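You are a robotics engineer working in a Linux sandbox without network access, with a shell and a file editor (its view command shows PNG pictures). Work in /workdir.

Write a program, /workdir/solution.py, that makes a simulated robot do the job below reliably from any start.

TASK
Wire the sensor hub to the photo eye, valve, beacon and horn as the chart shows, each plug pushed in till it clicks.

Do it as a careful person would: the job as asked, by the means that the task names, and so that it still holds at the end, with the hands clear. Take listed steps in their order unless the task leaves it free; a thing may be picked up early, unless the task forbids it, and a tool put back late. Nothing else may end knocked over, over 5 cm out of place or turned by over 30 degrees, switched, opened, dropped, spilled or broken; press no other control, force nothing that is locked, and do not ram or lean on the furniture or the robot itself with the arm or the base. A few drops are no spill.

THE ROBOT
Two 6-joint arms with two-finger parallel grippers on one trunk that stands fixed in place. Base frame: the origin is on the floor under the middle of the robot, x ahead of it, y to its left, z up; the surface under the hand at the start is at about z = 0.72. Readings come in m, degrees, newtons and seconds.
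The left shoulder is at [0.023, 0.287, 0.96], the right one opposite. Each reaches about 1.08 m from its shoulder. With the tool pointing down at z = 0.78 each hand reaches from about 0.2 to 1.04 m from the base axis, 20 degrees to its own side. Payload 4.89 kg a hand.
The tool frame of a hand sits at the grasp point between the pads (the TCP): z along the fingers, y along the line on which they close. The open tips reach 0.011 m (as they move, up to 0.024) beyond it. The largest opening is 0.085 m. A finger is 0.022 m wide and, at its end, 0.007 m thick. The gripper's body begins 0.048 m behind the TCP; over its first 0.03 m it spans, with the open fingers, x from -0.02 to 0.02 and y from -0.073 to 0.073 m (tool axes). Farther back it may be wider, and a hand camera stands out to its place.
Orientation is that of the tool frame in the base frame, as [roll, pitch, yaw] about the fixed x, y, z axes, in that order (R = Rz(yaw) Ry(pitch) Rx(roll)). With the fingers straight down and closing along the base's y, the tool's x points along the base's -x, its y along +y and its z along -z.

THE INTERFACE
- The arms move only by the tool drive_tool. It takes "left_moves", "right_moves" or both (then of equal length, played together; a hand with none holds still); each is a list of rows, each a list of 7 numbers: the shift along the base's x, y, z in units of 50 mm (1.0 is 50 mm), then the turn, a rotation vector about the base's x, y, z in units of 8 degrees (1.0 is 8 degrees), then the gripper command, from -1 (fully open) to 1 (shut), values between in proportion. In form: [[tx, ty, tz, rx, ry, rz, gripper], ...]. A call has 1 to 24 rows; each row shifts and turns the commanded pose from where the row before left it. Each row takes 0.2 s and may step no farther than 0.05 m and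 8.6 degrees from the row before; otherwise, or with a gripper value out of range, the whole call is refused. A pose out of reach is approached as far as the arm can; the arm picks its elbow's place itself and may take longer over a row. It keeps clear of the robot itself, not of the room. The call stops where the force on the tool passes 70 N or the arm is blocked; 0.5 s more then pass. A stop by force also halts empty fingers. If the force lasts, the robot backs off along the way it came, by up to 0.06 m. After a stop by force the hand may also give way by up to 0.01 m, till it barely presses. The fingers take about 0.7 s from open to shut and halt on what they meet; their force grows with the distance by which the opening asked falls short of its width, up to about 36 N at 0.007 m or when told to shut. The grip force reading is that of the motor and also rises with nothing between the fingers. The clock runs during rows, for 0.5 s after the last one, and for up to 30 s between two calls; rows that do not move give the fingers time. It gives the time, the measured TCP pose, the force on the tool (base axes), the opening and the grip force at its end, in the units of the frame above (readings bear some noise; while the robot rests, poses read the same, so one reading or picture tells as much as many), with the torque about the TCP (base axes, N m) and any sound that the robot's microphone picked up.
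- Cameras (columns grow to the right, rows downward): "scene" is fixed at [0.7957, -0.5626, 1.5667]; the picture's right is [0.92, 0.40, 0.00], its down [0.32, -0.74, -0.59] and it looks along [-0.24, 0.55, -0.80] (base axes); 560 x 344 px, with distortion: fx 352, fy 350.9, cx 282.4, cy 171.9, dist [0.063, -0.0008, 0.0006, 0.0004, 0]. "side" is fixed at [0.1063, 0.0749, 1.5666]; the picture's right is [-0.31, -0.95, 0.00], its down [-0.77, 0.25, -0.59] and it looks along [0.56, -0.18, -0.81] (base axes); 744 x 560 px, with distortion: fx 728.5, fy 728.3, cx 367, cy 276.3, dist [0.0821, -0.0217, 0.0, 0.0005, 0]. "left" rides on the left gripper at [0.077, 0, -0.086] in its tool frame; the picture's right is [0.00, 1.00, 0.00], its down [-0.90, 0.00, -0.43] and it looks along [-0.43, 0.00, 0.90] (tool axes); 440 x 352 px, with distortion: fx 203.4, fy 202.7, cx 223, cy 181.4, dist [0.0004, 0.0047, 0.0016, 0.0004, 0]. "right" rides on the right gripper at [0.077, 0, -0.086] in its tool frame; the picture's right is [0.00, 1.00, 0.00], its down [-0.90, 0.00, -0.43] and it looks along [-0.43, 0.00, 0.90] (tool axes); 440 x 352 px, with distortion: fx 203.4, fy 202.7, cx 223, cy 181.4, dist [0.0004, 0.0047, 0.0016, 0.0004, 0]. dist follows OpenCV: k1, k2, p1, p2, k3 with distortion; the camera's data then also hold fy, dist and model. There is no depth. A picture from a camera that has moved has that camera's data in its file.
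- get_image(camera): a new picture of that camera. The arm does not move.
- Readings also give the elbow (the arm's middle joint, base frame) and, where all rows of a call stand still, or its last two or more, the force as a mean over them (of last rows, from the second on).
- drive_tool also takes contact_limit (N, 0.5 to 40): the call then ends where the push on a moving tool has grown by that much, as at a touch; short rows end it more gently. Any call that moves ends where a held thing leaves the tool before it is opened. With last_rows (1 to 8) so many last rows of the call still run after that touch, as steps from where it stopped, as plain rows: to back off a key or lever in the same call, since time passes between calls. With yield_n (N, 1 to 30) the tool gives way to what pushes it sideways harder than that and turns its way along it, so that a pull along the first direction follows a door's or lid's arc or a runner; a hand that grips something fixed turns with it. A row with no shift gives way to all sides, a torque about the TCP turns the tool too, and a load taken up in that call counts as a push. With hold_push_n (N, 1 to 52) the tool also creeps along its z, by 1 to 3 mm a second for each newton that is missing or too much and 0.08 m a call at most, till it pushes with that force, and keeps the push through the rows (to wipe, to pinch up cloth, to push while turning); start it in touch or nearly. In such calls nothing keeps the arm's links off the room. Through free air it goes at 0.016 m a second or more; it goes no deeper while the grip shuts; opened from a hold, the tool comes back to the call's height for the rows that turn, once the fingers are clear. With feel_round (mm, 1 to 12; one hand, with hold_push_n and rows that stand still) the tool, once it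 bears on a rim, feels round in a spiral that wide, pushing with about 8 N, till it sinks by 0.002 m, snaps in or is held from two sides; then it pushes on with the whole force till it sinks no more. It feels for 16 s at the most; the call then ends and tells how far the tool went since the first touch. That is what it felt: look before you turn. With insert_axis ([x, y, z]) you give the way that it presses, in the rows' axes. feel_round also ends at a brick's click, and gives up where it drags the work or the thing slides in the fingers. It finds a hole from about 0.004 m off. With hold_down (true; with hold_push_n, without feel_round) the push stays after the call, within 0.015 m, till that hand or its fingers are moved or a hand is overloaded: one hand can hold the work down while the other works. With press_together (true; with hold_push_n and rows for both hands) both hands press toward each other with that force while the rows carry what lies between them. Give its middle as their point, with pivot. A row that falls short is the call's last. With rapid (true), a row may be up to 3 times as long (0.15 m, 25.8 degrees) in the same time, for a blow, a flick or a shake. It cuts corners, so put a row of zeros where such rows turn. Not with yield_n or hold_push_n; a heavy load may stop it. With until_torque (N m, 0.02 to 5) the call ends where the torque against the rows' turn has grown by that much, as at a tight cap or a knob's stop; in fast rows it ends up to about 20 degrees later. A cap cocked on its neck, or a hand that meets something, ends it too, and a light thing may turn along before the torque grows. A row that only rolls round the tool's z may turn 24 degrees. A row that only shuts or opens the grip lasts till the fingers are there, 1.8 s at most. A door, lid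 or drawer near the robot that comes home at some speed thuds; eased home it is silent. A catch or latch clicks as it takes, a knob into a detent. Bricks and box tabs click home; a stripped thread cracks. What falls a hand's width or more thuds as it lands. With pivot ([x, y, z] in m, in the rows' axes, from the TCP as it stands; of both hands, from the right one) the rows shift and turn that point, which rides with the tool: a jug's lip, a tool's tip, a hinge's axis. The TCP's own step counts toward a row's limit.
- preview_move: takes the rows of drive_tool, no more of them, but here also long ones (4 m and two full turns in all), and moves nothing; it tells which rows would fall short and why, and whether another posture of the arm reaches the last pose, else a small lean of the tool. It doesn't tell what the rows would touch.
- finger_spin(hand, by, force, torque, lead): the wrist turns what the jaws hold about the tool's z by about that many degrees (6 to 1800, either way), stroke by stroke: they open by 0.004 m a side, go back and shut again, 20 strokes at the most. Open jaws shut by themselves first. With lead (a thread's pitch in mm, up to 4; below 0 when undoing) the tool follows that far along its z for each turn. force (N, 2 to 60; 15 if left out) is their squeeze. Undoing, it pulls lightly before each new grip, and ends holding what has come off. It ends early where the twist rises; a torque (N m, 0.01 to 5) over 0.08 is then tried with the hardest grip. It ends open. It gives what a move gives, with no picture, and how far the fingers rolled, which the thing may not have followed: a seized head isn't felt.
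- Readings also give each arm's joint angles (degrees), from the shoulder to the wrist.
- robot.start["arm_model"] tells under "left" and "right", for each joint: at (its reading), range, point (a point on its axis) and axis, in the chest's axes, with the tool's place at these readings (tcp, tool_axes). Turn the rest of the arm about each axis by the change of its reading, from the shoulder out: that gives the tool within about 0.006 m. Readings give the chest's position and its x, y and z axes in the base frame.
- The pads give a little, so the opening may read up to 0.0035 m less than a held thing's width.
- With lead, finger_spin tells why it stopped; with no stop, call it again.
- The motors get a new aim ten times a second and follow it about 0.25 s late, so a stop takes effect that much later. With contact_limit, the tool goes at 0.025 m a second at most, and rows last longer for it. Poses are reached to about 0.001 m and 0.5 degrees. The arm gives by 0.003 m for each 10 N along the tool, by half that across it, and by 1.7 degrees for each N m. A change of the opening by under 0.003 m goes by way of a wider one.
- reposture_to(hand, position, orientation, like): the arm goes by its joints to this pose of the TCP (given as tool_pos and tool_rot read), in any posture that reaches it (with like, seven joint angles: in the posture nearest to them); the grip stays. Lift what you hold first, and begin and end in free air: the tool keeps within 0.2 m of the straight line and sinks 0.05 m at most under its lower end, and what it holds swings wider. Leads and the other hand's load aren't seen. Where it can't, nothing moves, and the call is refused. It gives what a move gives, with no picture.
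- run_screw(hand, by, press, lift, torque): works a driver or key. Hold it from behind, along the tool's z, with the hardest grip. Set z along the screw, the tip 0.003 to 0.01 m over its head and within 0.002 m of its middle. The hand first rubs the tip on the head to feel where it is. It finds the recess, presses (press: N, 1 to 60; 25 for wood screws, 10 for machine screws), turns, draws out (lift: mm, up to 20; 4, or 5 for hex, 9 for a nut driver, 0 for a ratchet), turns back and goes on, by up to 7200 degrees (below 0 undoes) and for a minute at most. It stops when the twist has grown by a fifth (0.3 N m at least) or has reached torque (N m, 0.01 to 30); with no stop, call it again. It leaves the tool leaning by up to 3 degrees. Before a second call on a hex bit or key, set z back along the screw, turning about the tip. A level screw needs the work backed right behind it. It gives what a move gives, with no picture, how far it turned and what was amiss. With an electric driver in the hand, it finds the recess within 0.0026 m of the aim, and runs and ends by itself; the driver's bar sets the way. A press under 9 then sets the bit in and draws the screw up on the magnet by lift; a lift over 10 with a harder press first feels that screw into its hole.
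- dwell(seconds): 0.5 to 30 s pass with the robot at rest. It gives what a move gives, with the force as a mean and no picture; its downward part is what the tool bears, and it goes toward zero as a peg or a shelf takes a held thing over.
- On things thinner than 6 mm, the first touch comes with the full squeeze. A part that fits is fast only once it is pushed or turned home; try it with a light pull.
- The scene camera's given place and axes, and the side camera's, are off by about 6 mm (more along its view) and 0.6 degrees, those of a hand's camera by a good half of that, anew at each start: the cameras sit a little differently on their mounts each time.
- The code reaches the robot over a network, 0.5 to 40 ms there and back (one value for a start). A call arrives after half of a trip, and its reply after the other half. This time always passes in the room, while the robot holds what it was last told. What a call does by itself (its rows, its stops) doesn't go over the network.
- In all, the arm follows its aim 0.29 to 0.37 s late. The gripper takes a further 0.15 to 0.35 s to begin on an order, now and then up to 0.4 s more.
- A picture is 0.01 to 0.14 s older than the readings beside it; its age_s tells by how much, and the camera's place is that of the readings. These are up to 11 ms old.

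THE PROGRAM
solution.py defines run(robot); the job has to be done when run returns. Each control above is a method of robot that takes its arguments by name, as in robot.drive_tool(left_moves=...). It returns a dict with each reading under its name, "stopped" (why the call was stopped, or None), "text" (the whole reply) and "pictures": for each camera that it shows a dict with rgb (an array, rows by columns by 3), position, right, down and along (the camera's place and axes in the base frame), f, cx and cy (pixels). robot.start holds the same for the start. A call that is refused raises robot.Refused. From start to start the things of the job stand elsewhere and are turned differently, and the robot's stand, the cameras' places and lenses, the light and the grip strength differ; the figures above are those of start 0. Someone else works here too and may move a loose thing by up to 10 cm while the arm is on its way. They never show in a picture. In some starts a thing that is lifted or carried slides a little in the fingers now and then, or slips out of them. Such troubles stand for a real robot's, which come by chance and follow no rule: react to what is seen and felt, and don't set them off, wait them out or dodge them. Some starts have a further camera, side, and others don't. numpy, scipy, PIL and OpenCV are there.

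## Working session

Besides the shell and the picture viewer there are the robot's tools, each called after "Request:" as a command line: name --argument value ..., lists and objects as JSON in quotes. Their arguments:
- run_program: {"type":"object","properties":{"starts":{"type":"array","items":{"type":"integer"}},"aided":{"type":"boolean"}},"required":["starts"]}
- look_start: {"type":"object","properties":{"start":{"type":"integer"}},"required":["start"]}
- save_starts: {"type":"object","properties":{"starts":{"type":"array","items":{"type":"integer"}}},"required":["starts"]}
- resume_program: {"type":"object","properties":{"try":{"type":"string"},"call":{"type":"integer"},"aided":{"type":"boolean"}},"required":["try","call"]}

Start 0 reads:
clock: 0.0
left_tool_pos: [0.5403, 0.1489, 1.0771]
left_tool_rot: [180.0, 0.0, -180.0]
left_wrist_force: [0.8, -0.3, -0.1]
left_wrist_torque: [0.0, -0.02, 0.02]
left_width: 0.0853
left_grip_force: 0.0
left_joint angles: [15.4, 6.5, 0.0, 92.8, 99.3, 90.0, 15.4]
left_elbow: [0.1063, 0.3999, 1.3831]
right_tool_pos: [0.5157, -0.2197, 1.0537]
right_tool_rot: [180.0, 0.0, -180.0]
right_wrist_force: [0.5, -0.2, -0.2]
right_wrist_torque: [-0.01, -0.01, -0.03]
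right_width: 0.0852
right_grip_force: 0.0
right_joint angles: [8.1, -0.3, 0.0, 103.5, 103.2, 90.0, 8.1]
right_elbow: [0.0562, -0.4146, 1.3868]
chest position: [0.0, 0.0, 0.9601]
chest axes: [[1.0, 0.0, 0.0], [0.0, 1.0, 0.0], [0.0, 0.0, 1.0]]
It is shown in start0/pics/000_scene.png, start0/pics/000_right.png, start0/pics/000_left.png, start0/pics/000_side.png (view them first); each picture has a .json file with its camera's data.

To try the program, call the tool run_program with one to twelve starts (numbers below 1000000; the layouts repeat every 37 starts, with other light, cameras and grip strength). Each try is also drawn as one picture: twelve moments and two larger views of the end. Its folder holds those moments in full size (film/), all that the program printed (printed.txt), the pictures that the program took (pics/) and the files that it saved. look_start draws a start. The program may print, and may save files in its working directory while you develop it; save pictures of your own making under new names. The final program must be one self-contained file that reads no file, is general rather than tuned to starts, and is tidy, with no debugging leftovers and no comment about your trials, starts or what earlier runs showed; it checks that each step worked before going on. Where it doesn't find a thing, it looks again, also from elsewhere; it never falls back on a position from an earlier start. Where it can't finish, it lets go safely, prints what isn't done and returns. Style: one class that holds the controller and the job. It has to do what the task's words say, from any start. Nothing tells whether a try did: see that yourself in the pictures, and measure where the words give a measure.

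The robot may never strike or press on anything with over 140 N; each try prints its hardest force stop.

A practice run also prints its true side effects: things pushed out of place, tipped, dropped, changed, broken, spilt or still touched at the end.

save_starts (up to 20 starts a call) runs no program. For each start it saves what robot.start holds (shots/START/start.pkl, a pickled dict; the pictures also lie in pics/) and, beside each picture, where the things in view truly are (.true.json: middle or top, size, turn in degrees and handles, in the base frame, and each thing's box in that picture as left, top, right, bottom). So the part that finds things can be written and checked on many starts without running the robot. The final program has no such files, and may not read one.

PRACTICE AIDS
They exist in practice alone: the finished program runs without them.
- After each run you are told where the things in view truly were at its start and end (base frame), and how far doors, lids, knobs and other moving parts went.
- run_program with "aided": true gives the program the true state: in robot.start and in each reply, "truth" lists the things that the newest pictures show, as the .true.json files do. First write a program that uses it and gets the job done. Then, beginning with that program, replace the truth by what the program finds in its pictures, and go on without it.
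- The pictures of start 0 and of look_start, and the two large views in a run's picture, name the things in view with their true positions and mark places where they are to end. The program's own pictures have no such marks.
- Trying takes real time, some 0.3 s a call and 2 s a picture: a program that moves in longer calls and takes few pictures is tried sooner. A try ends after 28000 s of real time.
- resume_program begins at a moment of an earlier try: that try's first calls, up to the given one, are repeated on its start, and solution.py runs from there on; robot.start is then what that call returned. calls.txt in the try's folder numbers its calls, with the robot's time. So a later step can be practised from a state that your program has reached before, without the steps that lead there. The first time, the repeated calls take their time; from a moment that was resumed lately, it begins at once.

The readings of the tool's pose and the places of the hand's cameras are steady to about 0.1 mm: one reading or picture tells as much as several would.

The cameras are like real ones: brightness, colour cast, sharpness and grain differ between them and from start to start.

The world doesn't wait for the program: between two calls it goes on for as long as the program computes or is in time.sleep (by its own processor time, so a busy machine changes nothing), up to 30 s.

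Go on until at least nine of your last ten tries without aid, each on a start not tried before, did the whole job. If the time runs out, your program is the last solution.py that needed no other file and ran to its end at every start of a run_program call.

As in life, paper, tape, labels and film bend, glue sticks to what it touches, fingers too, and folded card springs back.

```bash
cd /workdir; ls -laR . | head -50; cat start0/pics/*.json; nproc; free -g; python3 -c "import cv2, scipy, numpy; print(cv2.__version__, scipy.__version__, numpy.__version__)"
```

```text
.:
total 16
drwxr-xr-x  4 agent agent 4096 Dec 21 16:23 .
drwxr-xr-x 22 root  root  4096 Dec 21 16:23 ..
drwxr-xr-x  2 agent agent 4096 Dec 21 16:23 pics
drwxr-xr-x  3 agent agent 4096 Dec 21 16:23 start0

./pics:
total 8
drwxr-xr-x 2 agent agent 4096 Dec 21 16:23 .
drwxr-xr-x 4 agent agent 4096 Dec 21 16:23 ..

./start0:
total 12
drwxr-xr-x 3 agent agent 4096 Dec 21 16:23 .
drwxr-xr-x 4 agent agent 4096 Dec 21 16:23 ..
drwxr-xr-x 2 agent agent 4096 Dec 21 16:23 pics

./start0/pics:
total 1328
drwxr-xr-x 2 agent agent   4096 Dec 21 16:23 .
drwxr-xr-x 3 agent agent   4096 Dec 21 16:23 ..
-rw-r--r-- 1 agent agent    274 Jan  1  1970 000_left.json
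-rw-r--r-- 1 agent agent 229428 Jan  1  1970 000_left.png
-rw-r--r-- 1 agent agent    275 Jan  1  1970 000_right.json
-rw-r--r-- 1 agent agent 226035 Jan  1  1970 000_right.png
-rw-r--r-- 1 agent agent    274 Jan  1  1970 000_scene.json
-rw-r--r-- 1 agent agent 298652 Jan  1  1970 000_scene.png
-rw-r--r-- 1 agent agent    273 Jan  1  1970 000_side.json
-rw-r--r-- 1 agent agent 571643 Jan  1  1970 000_side.png
{"position": [0.4639, 0.1487, 1.1635], "right": [0.0004, 1.0, -0.0001], "down": [0.9027, -0.0003, 0.4302], "along": [0.4302, -0.0003, -0.9027], "f": 203.4, "cx": 223.0, "cy": 181.4, "fy": 202.7, "dist": [0.0004, 0.0047, 0.0016, 0.0004, 0], "model": "radial", "age_s": 0.115}{"position": [0.4382, -0.2203, 1.1399], "right": [0.0003, 1.0, -0.0001], "down": [0.9028, -0.0002, 0.4301], "along": [0.4301, -0.0002, -0.9028], "f": 203.4, "cx": 223.0, "cy": 181.4, "fy": 202.7, "dist": [0.0004, 0.0047, 0.0016, 0.0004, 0], "model": "radial", "age_s": 0.131}{"position": [0.7957, -0.5626, 1.5667], "right": [0.9173, 0.3983, 0.0], "down": [0.3203, -0.7376, -0.5944], "along": [-0.2368, 0.5452, -0.8042], "f": 352.0, "cx": 282.4, "cy": 171.9, "fy": 350.9, "dist": [0.063, -0.0008, 0.0006, 0.0004, 0], "model": "radial", "age_s": 0.11}{"position": [0.1063, 0.0749, 1.5666], "right": [-0.3105, -0.9506, 0.0], "down": [-0.7674, 0.2507, -0.5902], "along": [0.561, -0.1832, -0.8073], "f": 728.5, "cx": 367.0, "cy": 276.3, "fy": 728.3, "dist": [0.0821, -0.0217, 0.0, 0.0005, 0], "model": "radial", "age_s": 0.101}2
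               total        used        free      shared  buff/cache   available
Mem:               3           0           3           0           0           3
Swap:              0           0           0
4.12.0 1.16.1 2.3.5
```

View /workdir/start0/pics/000_scene.png

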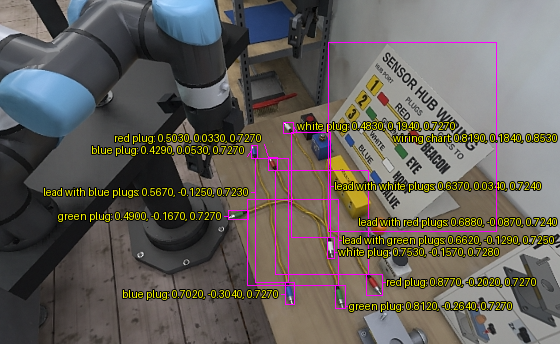

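View /workdir/start0/pics/000_right.png

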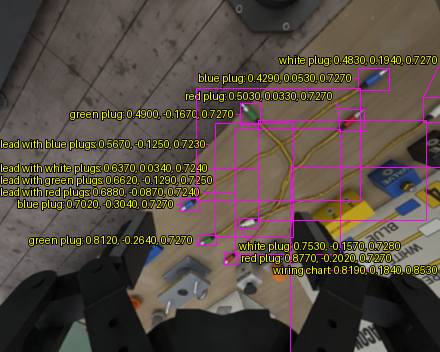

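View /workdir/start0/pics/000_left.png

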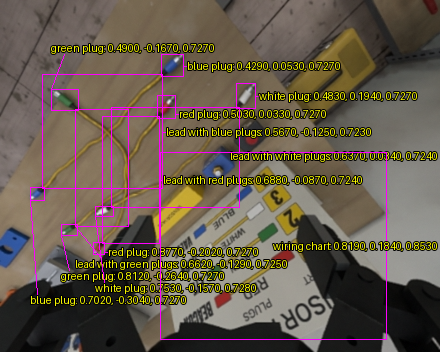

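View /workdir/start0/pics/000_side.png

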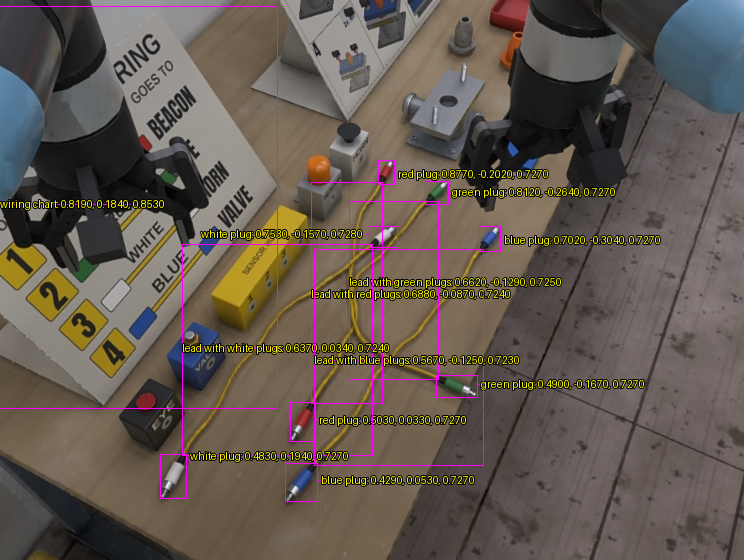

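Request:
save_starts --starts '[0,1,2,3,4,5,6,7,8,9,10,11,12,13,14,15,16,17,18,19]'

```text
shots/0: start.pkl, pics/000_scene.true.json, pics/000_right.true.json, pics/000_left.true.json, pics/000_side.true.json
shots/1: start.pkl, pics/000_scene.true.json, pics/000_right.true.json, pics/000_left.true.json, pics/000_side.true.json
shots/2: start.pkl, pics/000_scene.true.json, pics/000_right.true.json, pics/000_left.true.json, pics/000_side.true.json
shots/3: start.pkl, pics/000_scene.true.json, pics/000_right.true.json, pics/000_left.true.json, pics/000_side.true.json
shots/4: start.pkl, pics/000_scene.true.json, pics/000_right.true.json, pics/000_left.true.json, pics/000_side.true.json
shots/5: start.pkl, pics/000_scene.true.json, pics/000_right.true.json, pics/000_left.true.json, pics/000_side.true.json
shots/6: start.pkl, pics/000_scene.true.json, pics/000_right.true.json, pics/000_left.true.json, pics/000_side.true.json
shots/7: start.pkl, pics/000_scene.true.json, pics/000_right.true.json, pics/000_left.true.json, pics/000_side.true.json
shots/8: start.pkl, pics/000_scene.true.json, pics/000_right.true.json, pics/000_left.true.json, pics/000_side.true.json
shots/9: start.pkl, pics/000_scene.true.json, pics/000_right.true.json, pics/000_left.true.json, pics/000_side.true.json
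shots/10: start.pkl, pics/000_scene.true.json, pics/000_right.true.json, pics/000_left.true.json, pics/000_side.true.json
shots/11: start.pkl, pics/000_scene.true.json, pics/000_right.true.json, pics/000_left.true.json, pics/000_side.true.json
shots/12: start.pkl, pics/000_scene.true.json, pics/000_right.true.json, pics/000_left.true.json, pics/000_side.true.json
shots/13: start.pkl, pics/000_scene.true.json, pics/000_right.true.json, pics/000_left.true.json, pics/000_side.true.json
shots/14: start.pkl, pics/000_scene.true.json, pics/000_right.true.json, pics/000_left.true.json, pics/000_side.true.json
shots/15: start.pkl, pics/000_scene.true.json, pics/000_right.true.json, pics/000_left.true.json, pics/000_side.true.json
shots/16: start.pkl, pics/000_scene.true.json, pics/000_right.true.json, pics/000_left.true.json, pics/000_side.true.json
shots/17: start.pkl, pics/000_scene.true.json, pics/000_right.true.json, pics/000_left.true.json, pics/000_side.true.json
shots/18: start.pkl, pics/000_scene.true.json, pics/000_right.true.json, pics/000_left.true.json, pics/000_side.true.json
shots/19: start.pkl, pics/000_scene.true.json, pics/000_right.true.json, pics/000_left.true.json, pics/000_side.true.json
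```

```bash
cd /workdir; ls -R shots/0; cat shots/0/pics/000_side.true.json; python3 -c "
import pickle
d=pickle.load(open('shots/0/start.pkl','rb'))
for k,v in d.items():
    if k=='pictures':
        for c,p in v.items(): print(c,{a:(b if a!='rgb' else b.shape) for a,b in p.items()})
    else: print(k,':',v)
"
```

```text
shots/0:
pics
start.pkl

shots/0/pics:
000_left.json
000_left.png
000_left.true.json
000_right.json
000_right.png
000_right.true.json
000_scene.json
000_scene.png
000_scene.true.json
000_side.json
000_side.png
000_side.true.json
{"time_s": 0.0, "things": [{"name": "lead with red plugs", "centre": [0.688, -0.087, 0.724], "corners": [[0.858, -0.186, 0.727], [0.858, -0.186, 0.727], [0.521, 0.016, 0.727], [0.521, 0.016, 0.727]], "top_z": 0.728, "box": [311, 182, 382, 403]}, {"name": "red plug", "centre": [0.503, 0.033, 0.727], "size": [0.014, 0.014, 0.054], "yaw": -133.0, "tilt": 90, "foot_top_z": [0.717, 0.737], "box": [290, 402, 315, 441]}, {"name": "red plug", "centre": [0.877, -0.202, 0.727], "size": [0.014, 0.014, 0.054], "yaw": -130.0, "tilt": 90, "foot_top_z": [0.717, 0.737], "box": [378, 160, 394, 184]}, {"name": "lead with green plugs", "centre": [0.662, -0.129, 0.725], "corners": [[0.798, -0.243, 0.727], [0.796, -0.237, 0.727], [0.587, -0.076, 0.729], [0.507, -0.149, 0.727]], "top_z": 0.729, "box": [349, 201, 438, 379]}, {"name": "green plug", "centre": [0.812, -0.264, 0.727], "size": [0.014, 0.014, 0.054], "yaw": -149.0, "tilt": 90, "foot_top_z": [0.719, 0.735], "box": [425, 181, 448, 204]}, {"name": "green plug", "centre": [0.49, -0.167, 0.727], "size": [0.014, 0.014, 0.054], "yaw": -49.0, "tilt": 89, "foot_top_z": [0.719, 0.736], "box": [436, 375, 477, 397]}, {"name": "lead with white plugs", "centre": [0.637, 0.034, 0.724], "corners": [[0.741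, -0.135, 0.729], [0.503, 0.179, 0.727], [0.503, 0.179, 0.727], [0.741, -0.135, 0.729]], "top_z": 0.729, "box": [182, 244, 372, 455]}, {"name": "white plug", "centre": [0.483, 0.194, 0.727], "size": [0.014, 0.014, 0.054], "yaw": 53.0, "tilt": 90, "foot_top_z": [0.719, 0.735], "box": [160, 454, 186, 498]}, {"name": "white plug", "centre": [0.753, -0.157, 0.728], "size": [0.014, 0.014, 0.054], "yaw": 13.0, "tilt": 88, "foot_top_z": [0.719, 0.737], "box": [369, 226, 397, 247]}, {"name": "lead with blue plugs", "centre": [0.567, -0.125, 0.723], "corners": [[0.687, -0.285, 0.727], [0.444, 0.034, 0.727], [0.444, 0.034, 0.727], [0.687, -0.285, 0.727]], "top_z": 0.727, "box": [314, 249, 483, 465]}, {"name": "blue plug", "centre": [0.702, -0.304, 0.727], "size": [0.014, 0.014, 0.054], "yaw": 55.0, "tilt": 90, "foot_top_z": [0.72, 0.734], "box": [479, 226, 500, 251]}, {"name": "blue plug", "centre": [0.429, 0.053, 0.727], "size": [0.014, 0.014, 0.054], "yaw": 25.0, "tilt": 90, "foot_top_z": [0.72, 0.734], "box": [285, 463, 317, 501]}, {"name": "wiring chart", "centre": [0.819, 0.184, 0.853], "size": [0.42, 0.193, 0.265], "yaw": -44.0, "tilt": 0, "foot_top_z": [0.72, 0.985], "box": [-16, 6, 277, 408]}]}stopped : None
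text : clock: 0.0
left_tool_pos: [0.5403, 0.1489, 1.0771]
left_tool_rot: [180.0, 0.0, -180.0]
left_wrist_force: [0.8, -0.3, -0.1]
left_wrist_torque: [0.0, -0.02, 0.02]
left_width: 0.0853
left_grip_force: 0.0
left_joint angles: [15.4, 6.5, 0.0, 92.8, 99.3, 90.0, 15.4]
left_elbow: [0.1063, 0.3999, 1.3831]
right_tool_pos: [0.5157, -0.2197, 1.0537]
right_tool_rot: [180.0, 0.0, -180.0]
right_wrist_force: [0.5, -0.2, -0.2]
right_wrist_torque: [-0.01, -0.01, -0.03]
right_width: 0.0852
right_grip_force: 0.0
right_joint angles: [8.1, -0.3, 0.0, 103.5, 103.2, 90.0, 8.1]
right_elbow: [0.0562, -0.4146, 1.3868]
chest position: [0.0, 0.0, 0.9601]
chest axes: [[1.0, 0.0, 0.0], [0.0, 1.0, 0.0], [0.0, 0.0, 1.0]]
clock : 0.0
left_tool_pos : [0.5403, 0.1489, 1.0771]
left_tool_rot : [180.0, 0.0, -180.0]
left_wrist_force : [0.8, -0.3, -0.1]
left_wrist_torque : [0.0, -0.02, 0.02]
left_width : 0.0853
left_grip_force : 0.0
left_joint angles : [15.4, 6.5, 0.0, 92.8, 99.3, 90.0, 15.4]
left_elbow : [0.1063, 0.3999, 1.3831]
right_tool_pos : [0.5157, -0.2197, 1.0537]
right_tool_rot : [180.0, 0.0, -180.0]
right_wrist_force : [0.5, -0.2, -0.2]
right_wrist_torque : [-0.01, -0.01, -0.03]
right_width : 0.0852
right_grip_force : 0.0
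right_joint angles : [8.1, -0.3, 0.0, 103.5, 103.2, 90.0, 8.1]
right_elbow : [0.0562, -0.4146, 1.3868]
chest position : [0.0, 0.0, 0.9601]
chest axes : [[1.0, 0.0, 0.0], [0.0, 1.0, 0.0], [0.0, 0.0, 1.0]]
scene {'position': array([ 0.7957, -0.5626,  1.5667]), 'right': array([0.9173, 0.3983, 0.    ]), 'down': array([ 0.3203, -0.7376, -0.5944]), 'along': array([-0.2368,  0.5452, -0.8042]), 'f': 352.0, 'cx': 282.4, 'cy': 171.9, 'fy': 350.9, 'dist': array([ 0.063 , -0.0008,  0.0006,  0.0004,  0.    ]), 'model': 'radial', 'age_s': 0.11, 'rgb': (344, 560, 3)}
right {'position': array([ 0.4382, -0.2203,  1.1399]), 'right': array([ 3.e-04,  1.e+00, -1.e-04]), 'down': array([ 9.028e-01, -2.000e-04,  4.301e-01]), 'along': array([ 4.301e-01, -2.000e-04, -9.028e-01]), 'f': 203.4, 'cx': 223.0, 'cy': 181.4, 'fy': 202.7, 'dist': array([0.0004, 0.0047, 0.0016, 0.0004, 0.    ]), 'model': 'radial', 'age_s': 0.131, 'rgb': (352, 440, 3)}
left {'position': array([0.4639, 0.1487, 1.1635]), 'right': array([ 4.e-04,  1.e+00, -1.e-04]), 'down': array([ 9.027e-01, -3.000e-04,  4.302e-01]), 'along': array([ 4.302e-01, -3.000e-04, -9.027e-01]), 'f': 203.4, 'cx': 223.0, 'cy': 181.4, 'fy': 202.7, 'dist': array([0.0004, 0.0047, 0.0016, 0.0004, 0.    ]), 'model': 'radial', 'age_s': 0.115, 'rgb': (352, 440, 3)}
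side {'position': array([0.1063, 0.0749, 1.5666]), 'right': array([-0.3105, -0.9506,  0.    ]), 'down': array([-0.7674,  0.2507, -0.5902]), 'along': array([ 0.561 , -0.1832, -0.8073]), 'f': 728.5, 'cx': 367.0, 'cy': 276.3, 'fy': 728.3, 'dist': array([ 0.0821, -0.0217,  0.    ,  0.0005,  0.    ]), 'model': 'radial', 'age_s': 0.101, 'rgb': (560, 744, 3)}
arm_model : {'left': {'at': [15.36, 6.49, 0.0, 92.76, 99.25, 90.0, 15.36], 'range': [[-170.0, 170.0], [-95.0, 112.0], [0.0, 0.0], [2.0, 164.0], [-66.0, 273.0], [-170.0, 170.0], [-175.0, 175.0]], 'point': [[0.06, 0.42, 0.0], [0.0235, 0.2869, 0.0], [0.0235, 0.2869, 0.0], [0.1045, 0.4005, 0.4223], [0.4776, 0.298, 0.3592], [0.4439, 0.1756, 0.3592], [0.5404, 0.1491, 0.2592]], 'axis': [[0.0, 0.0, -1.0], [0.2649, 0.9643, 0.0], [0.0, 0.0, 0.0], [0.2649, 0.9643, 0.0], [-0.2649, -0.9643, 0.0], [0.9643, -0.2649, -0.0001], [0.0001, 0.0001, 1.0]], 'slides': [False, False, False, False, False, False, False], 'tcp': [0.5404, 0.1491, 0.1172], 'tool_axes': [[-1.0, 0.0, 0.0001], [0.0, 1.0, -0.0001], [-0.0001, -0.0001, -1.0]]}, 'right': {'at': [8.12, -0.3, 0.0, 103.46, 103.17, 90.0, 8.12], 'range': [[-170.0, 170.0], [-95.0, 112.0], [0.0, 0.0], [2.0, 164.0], [-66.0, 273.0], [-170.0, 170.0], [-175.0, 175.0]], 'point': [[0.06, -0.42, 0.0], [0.0405, -0.2834, 0.0], [0.0405, -0.2834, 0.0], [0.0568, -0.4134, 0.425], [0.4347, -0.3595, 0.3357], [0.4168, -0.2337, 0.3357], [0.5158, -0.2196, 0.2357]], 'axis': [[0.0, 0.0, 1.0], [-0.1413, 0.99, 0.0], [0.0, 0.0, 0.0], [-0.1413, 0.99, 0.0], [0.1413, -0.99, 0.0], [-0.99, -0.1413, 0.0], [0.0, 0.0, -1.0]], 'slides': [False, False, False, False, False, False, False], 'tcp': [0.5158, -0.2196, 0.0937], 'tool_axes': [[-1.0, 0.0, 0.0], [0.0, 1.0, 0.0], [0.0, 0.0, -1.0]]}}
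```

Request:
save_starts --starts '[20,21,22,23,24,25,26,27,28,29,30,31,32,33,34,35,36]'

```text
shots/20: start.pkl, pics/000_scene.true.json, pics/000_right.true.json, pics/000_left.true.json, pics/000_side.true.json
shots/21: start.pkl, pics/000_scene.true.json, pics/000_right.true.json, pics/000_left.true.json, pics/000_side.true.json
shots/22: start.pkl, pics/000_scene.true.json, pics/000_right.true.json, pics/000_left.true.json, pics/000_side.true.json
shots/23: start.pkl, pics/000_scene.true.json, pics/000_right.true.json, pics/000_left.true.json, pics/000_side.true.json
shots/24: start.pkl, pics/000_scene.true.json, pics/000_right.true.json, pics/000_left.true.json, pics/000_side.true.json
shots/25: start.pkl, pics/000_scene.true.json, pics/000_right.true.json, pics/000_left.true.json, pics/000_side.true.json
shots/26: start.pkl, pics/000_scene.true.json, pics/000_right.true.json, pics/000_left.true.json, pics/000_side.true.json
shots/27: start.pkl, pics/000_scene.true.json, pics/000_right.true.json, pics/000_left.true.json, pics/000_side.true.json
shots/28: start.pkl, pics/000_scene.true.json, pics/000_right.true.json, pics/000_left.true.json, pics/000_side.true.json
shots/29: start.pkl, pics/000_scene.true.json, pics/000_right.true.json, pics/000_left.true.json, pics/000_side.true.json
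shots/30: start.pkl, pics/000_scene.true.json, pics/000_right.true.json, pics/000_left.true.json, pics/000_side.true.json
shots/31: start.pkl, pics/000_scene.true.json, pics/000_right.true.json, pics/000_left.true.json, pics/000_side.true.json
shots/32: start.pkl, pics/000_scene.true.json, pics/000_right.true.json, pics/000_left.true.json, pics/000_side.true.json
shots/33: start.pkl, pics/000_scene.true.json, pics/000_right.true.json, pics/000_left.true.json, pics/000_side.true.json
shots/34: start.pkl, pics/000_scene.true.json, pics/000_right.true.json, pics/000_left.true.json, pics/000_side.true.json
shots/35: start.pkl, pics/000_scene.true.json, pics/000_right.true.json, pics/000_left.true.json, pics/000_side.true.json
shots/36: start.pkl, pics/000_scene.true.json, pics/000_right.true.json, pics/000_left.true.json, pics/000_side.true.json
```

```bash
cd /workdir; mkdir -p v; cat > montage.py <<'E'
import sys,cv2,numpy as np
def montage(files,cols,out,scale=1.0,labels=None):
    ims=[cv2.imread(f) if isinstance(f,str) else f for f in files]
    ims=[cv2.resize(i,None,fx=scale,fy=scale,interpolation=cv2.INTER_CUBIC if scale>1 else cv2.INTER_AREA) for i in ims]
    h=max(i.shape[0] for i in ims); w=max(i.shape[1] for i in ims)
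    rows=(len(ims)+cols-1)//cols
    M=np.zeros((rows*h,cols*w,3),np.uint8)
    for k,i in enumerate(ims):
        r,c=divmod(k,cols)
        M[r*h:r*h+i.shape[0],c*w:c*w+i.shape[1]]=i
        if labels: cv2.putText(M,str(labels[k]),(c*w+3,r*h+16),0,0.55,(0,255,255),2)
    cv2.imwrite(out,M)
if __name__=='__main__':
    out,cols,scale=sys.argv[1],int(sys.argv[2]),float(sys.argv[3])
    fs=sys.argv[4:]
    montage(fs,cols,out,scale,[f.split('/')[-1] if not f.startswith('shots') else f.split('/')[1] for f in fs])
E
python3 montage.py v/m1.png 3 1 $(for i in 0 1 2 3 4 5 6 7 8 9 10 11; do echo shots/$i/pics/000_scene.png; done)
python3 montage.py v/m2.png 2 1.2 $(for i in 0 1 2 3; do echo shots/$i/pics/000_side.png; done)
```

```text
(no output)
```

View /workdir/v/m1.png

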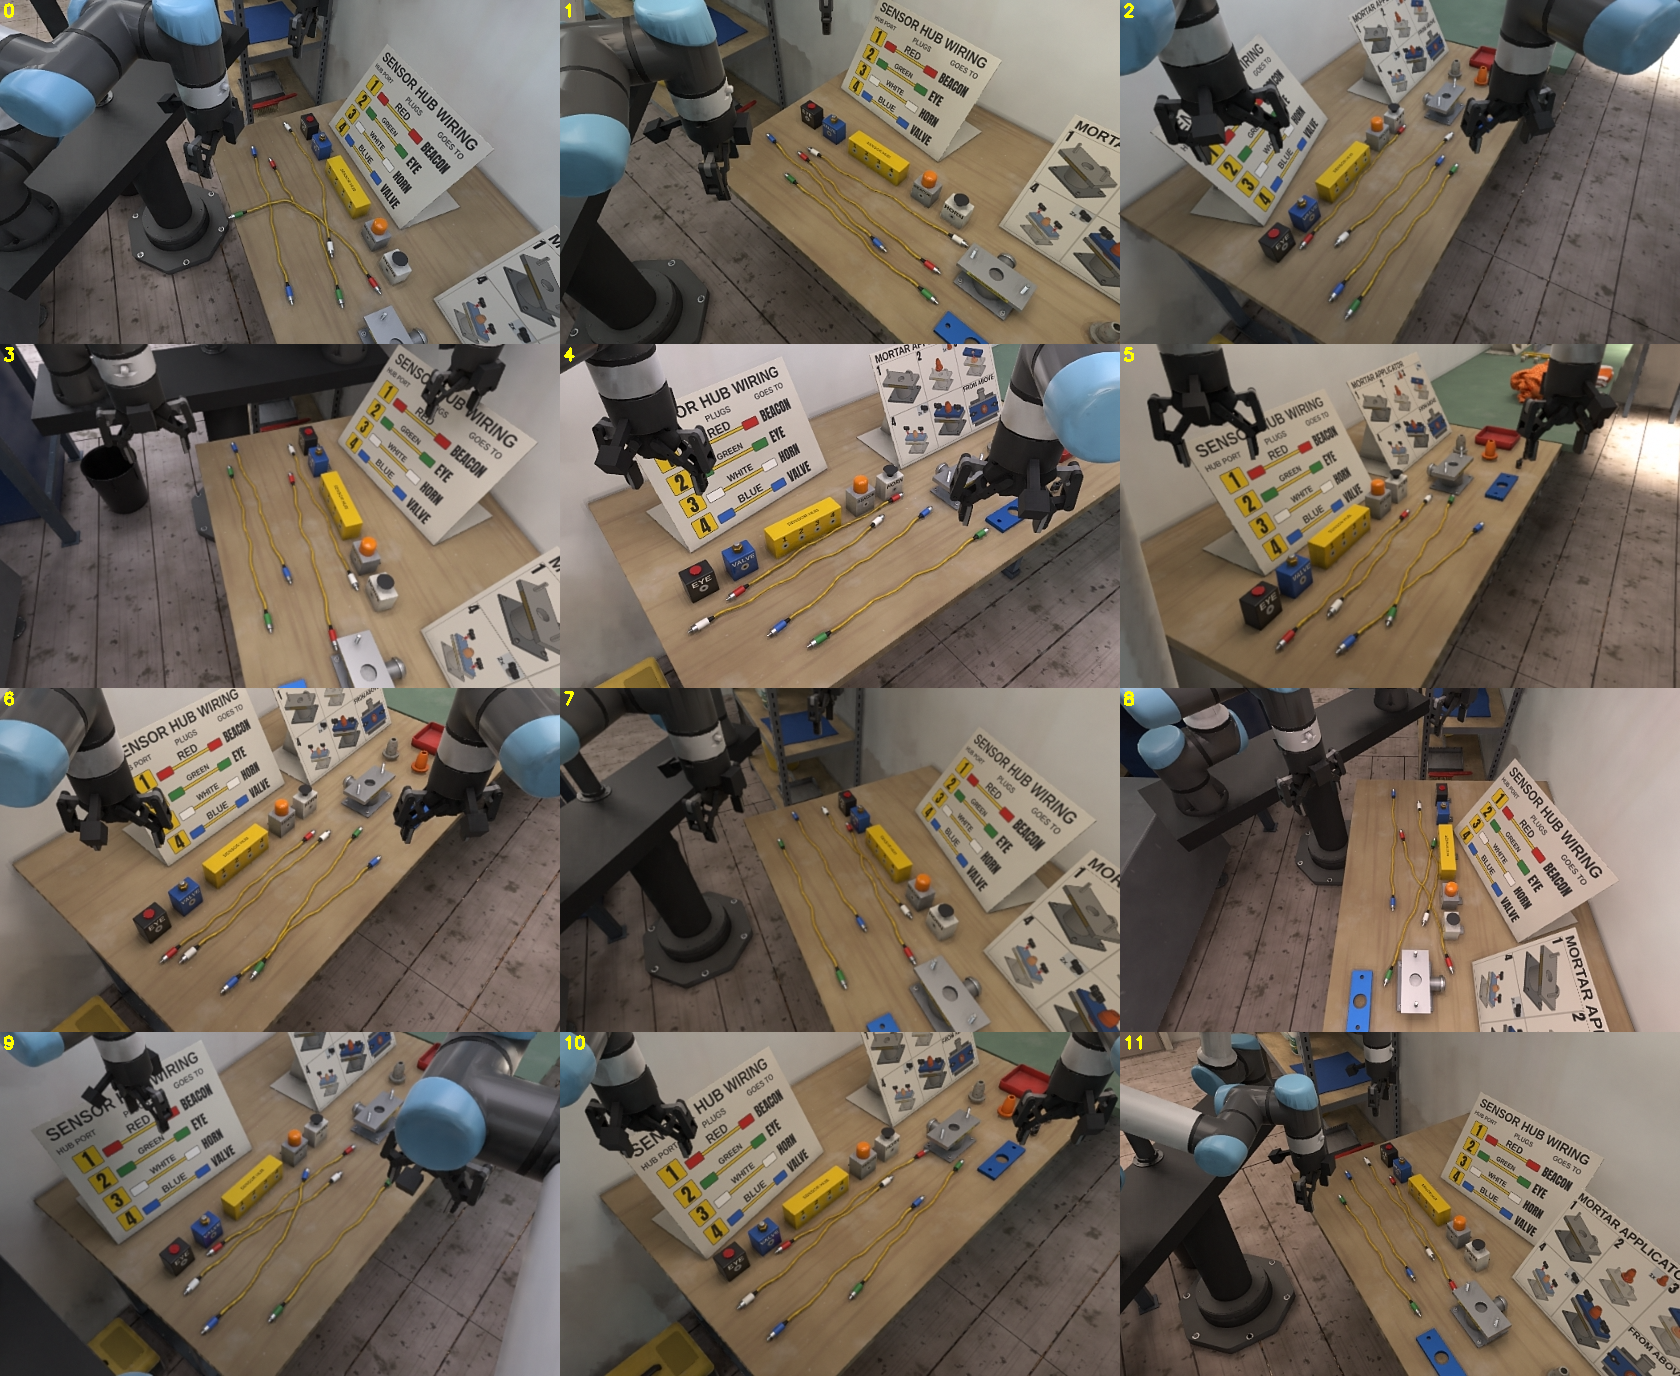

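View /workdir/v/m2.png

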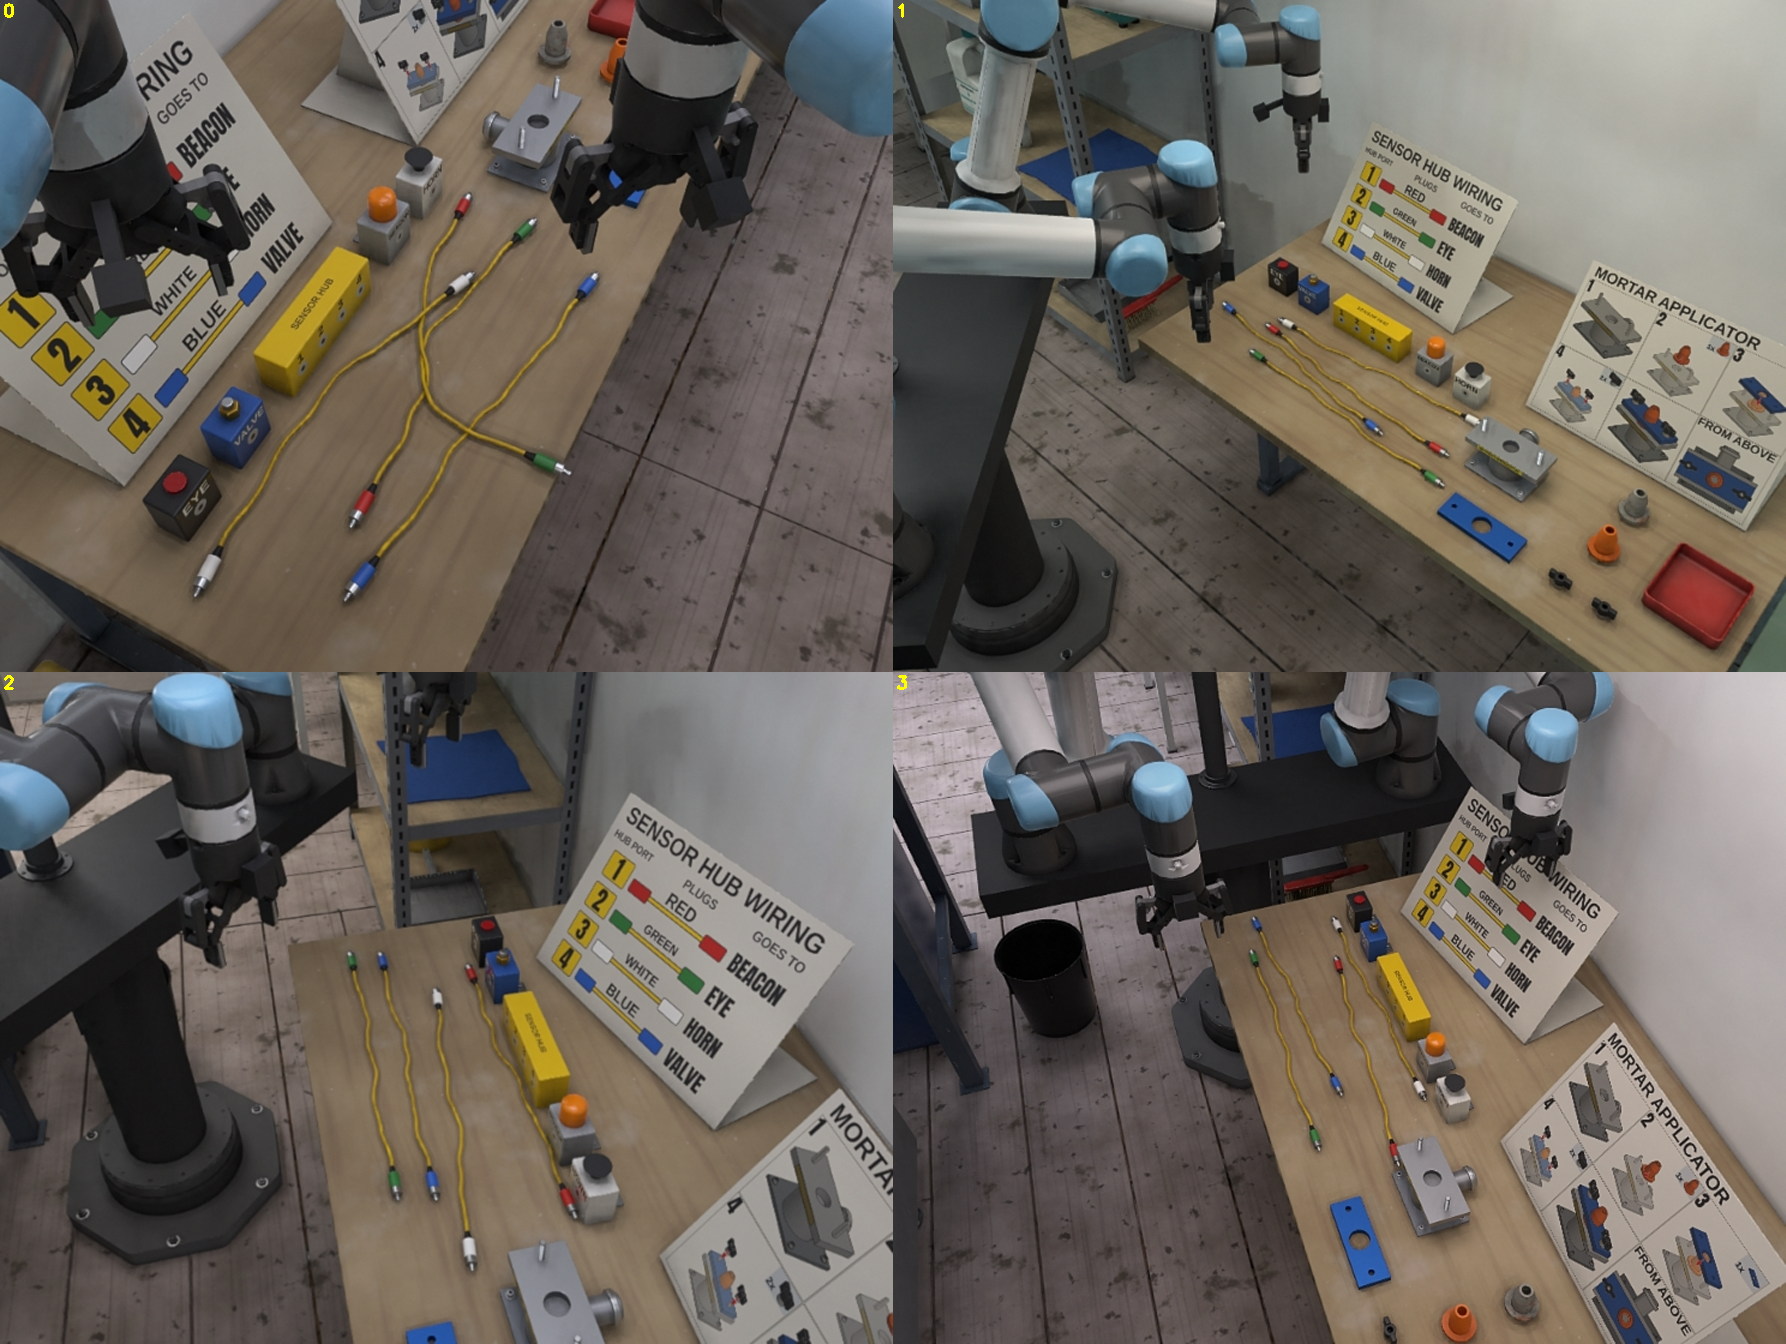

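```bash
cd /workdir; python3 montage.py v/m1.png 3 1 $(for i in $(seq 12 23); do echo shots/$i/pics/000_scene.png; done)
python3 montage.py v/m2.png 3 1 $(for i in $(seq 24 36); do echo shots/$i/pics/000_scene.png; done)
python3 -c "
import cv2
i=cv2.imread('shots/0/pics/000_side.png')[100:520,100:420]
cv2.imwrite('v/z.png',cv2.resize(i,None,fx=3.5,fy=3.5,interpolation=cv2.INTER_CUBIC))"
python3 - <<'E'
import json,pickle,numpy as np
for s in range(37):
    d=pickle.load(open(f'shots/{s}/start.pkl','rb'))
    th={}
    for c in d['pictures']:
        for t in json.load(open(f'shots/{s}/pics/000_{c}.true.json'))['things']:
            th[(t['name'],tuple(t['centre']))]=t
    ch=[t for t in th.values() if t['name']=='wiring chart'][0]
    P=np.array([t['centre'] for t in th.values() if t['name'].endswith('plug')])
    print(s,list(d['pictures']),ch['centre'],ch['yaw'],len(P),P.min(0),P.max(0),set(t['name'] for t in th.values() if 'plug' not in t['name']), d['chest position'],d['left_tool_pos'])
E
```

```text
0 ['scene', 'right', 'left', 'side'] [0.819, 0.184, 0.853] -44.0 8 [ 0.429 -0.304  0.727] [0.877 0.194 0.728] {'wiring chart'} [0.0, 0.0, 0.9601] [0.5403, 0.1489, 1.0771]
1 ['scene', 'right', 'left', 'side'] [0.955, 0.361, 0.853] -52.0 8 [ 0.544 -0.242  0.727] [1.01  0.236 0.727] {'wiring chart'} [0.0001, 0.0001, 0.9601] [0.7093, 0.3868, 1.0039]Traceback (most recent call last):
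  File "<stdin>", line 8, in <module>
IndexError: list index out of range
```

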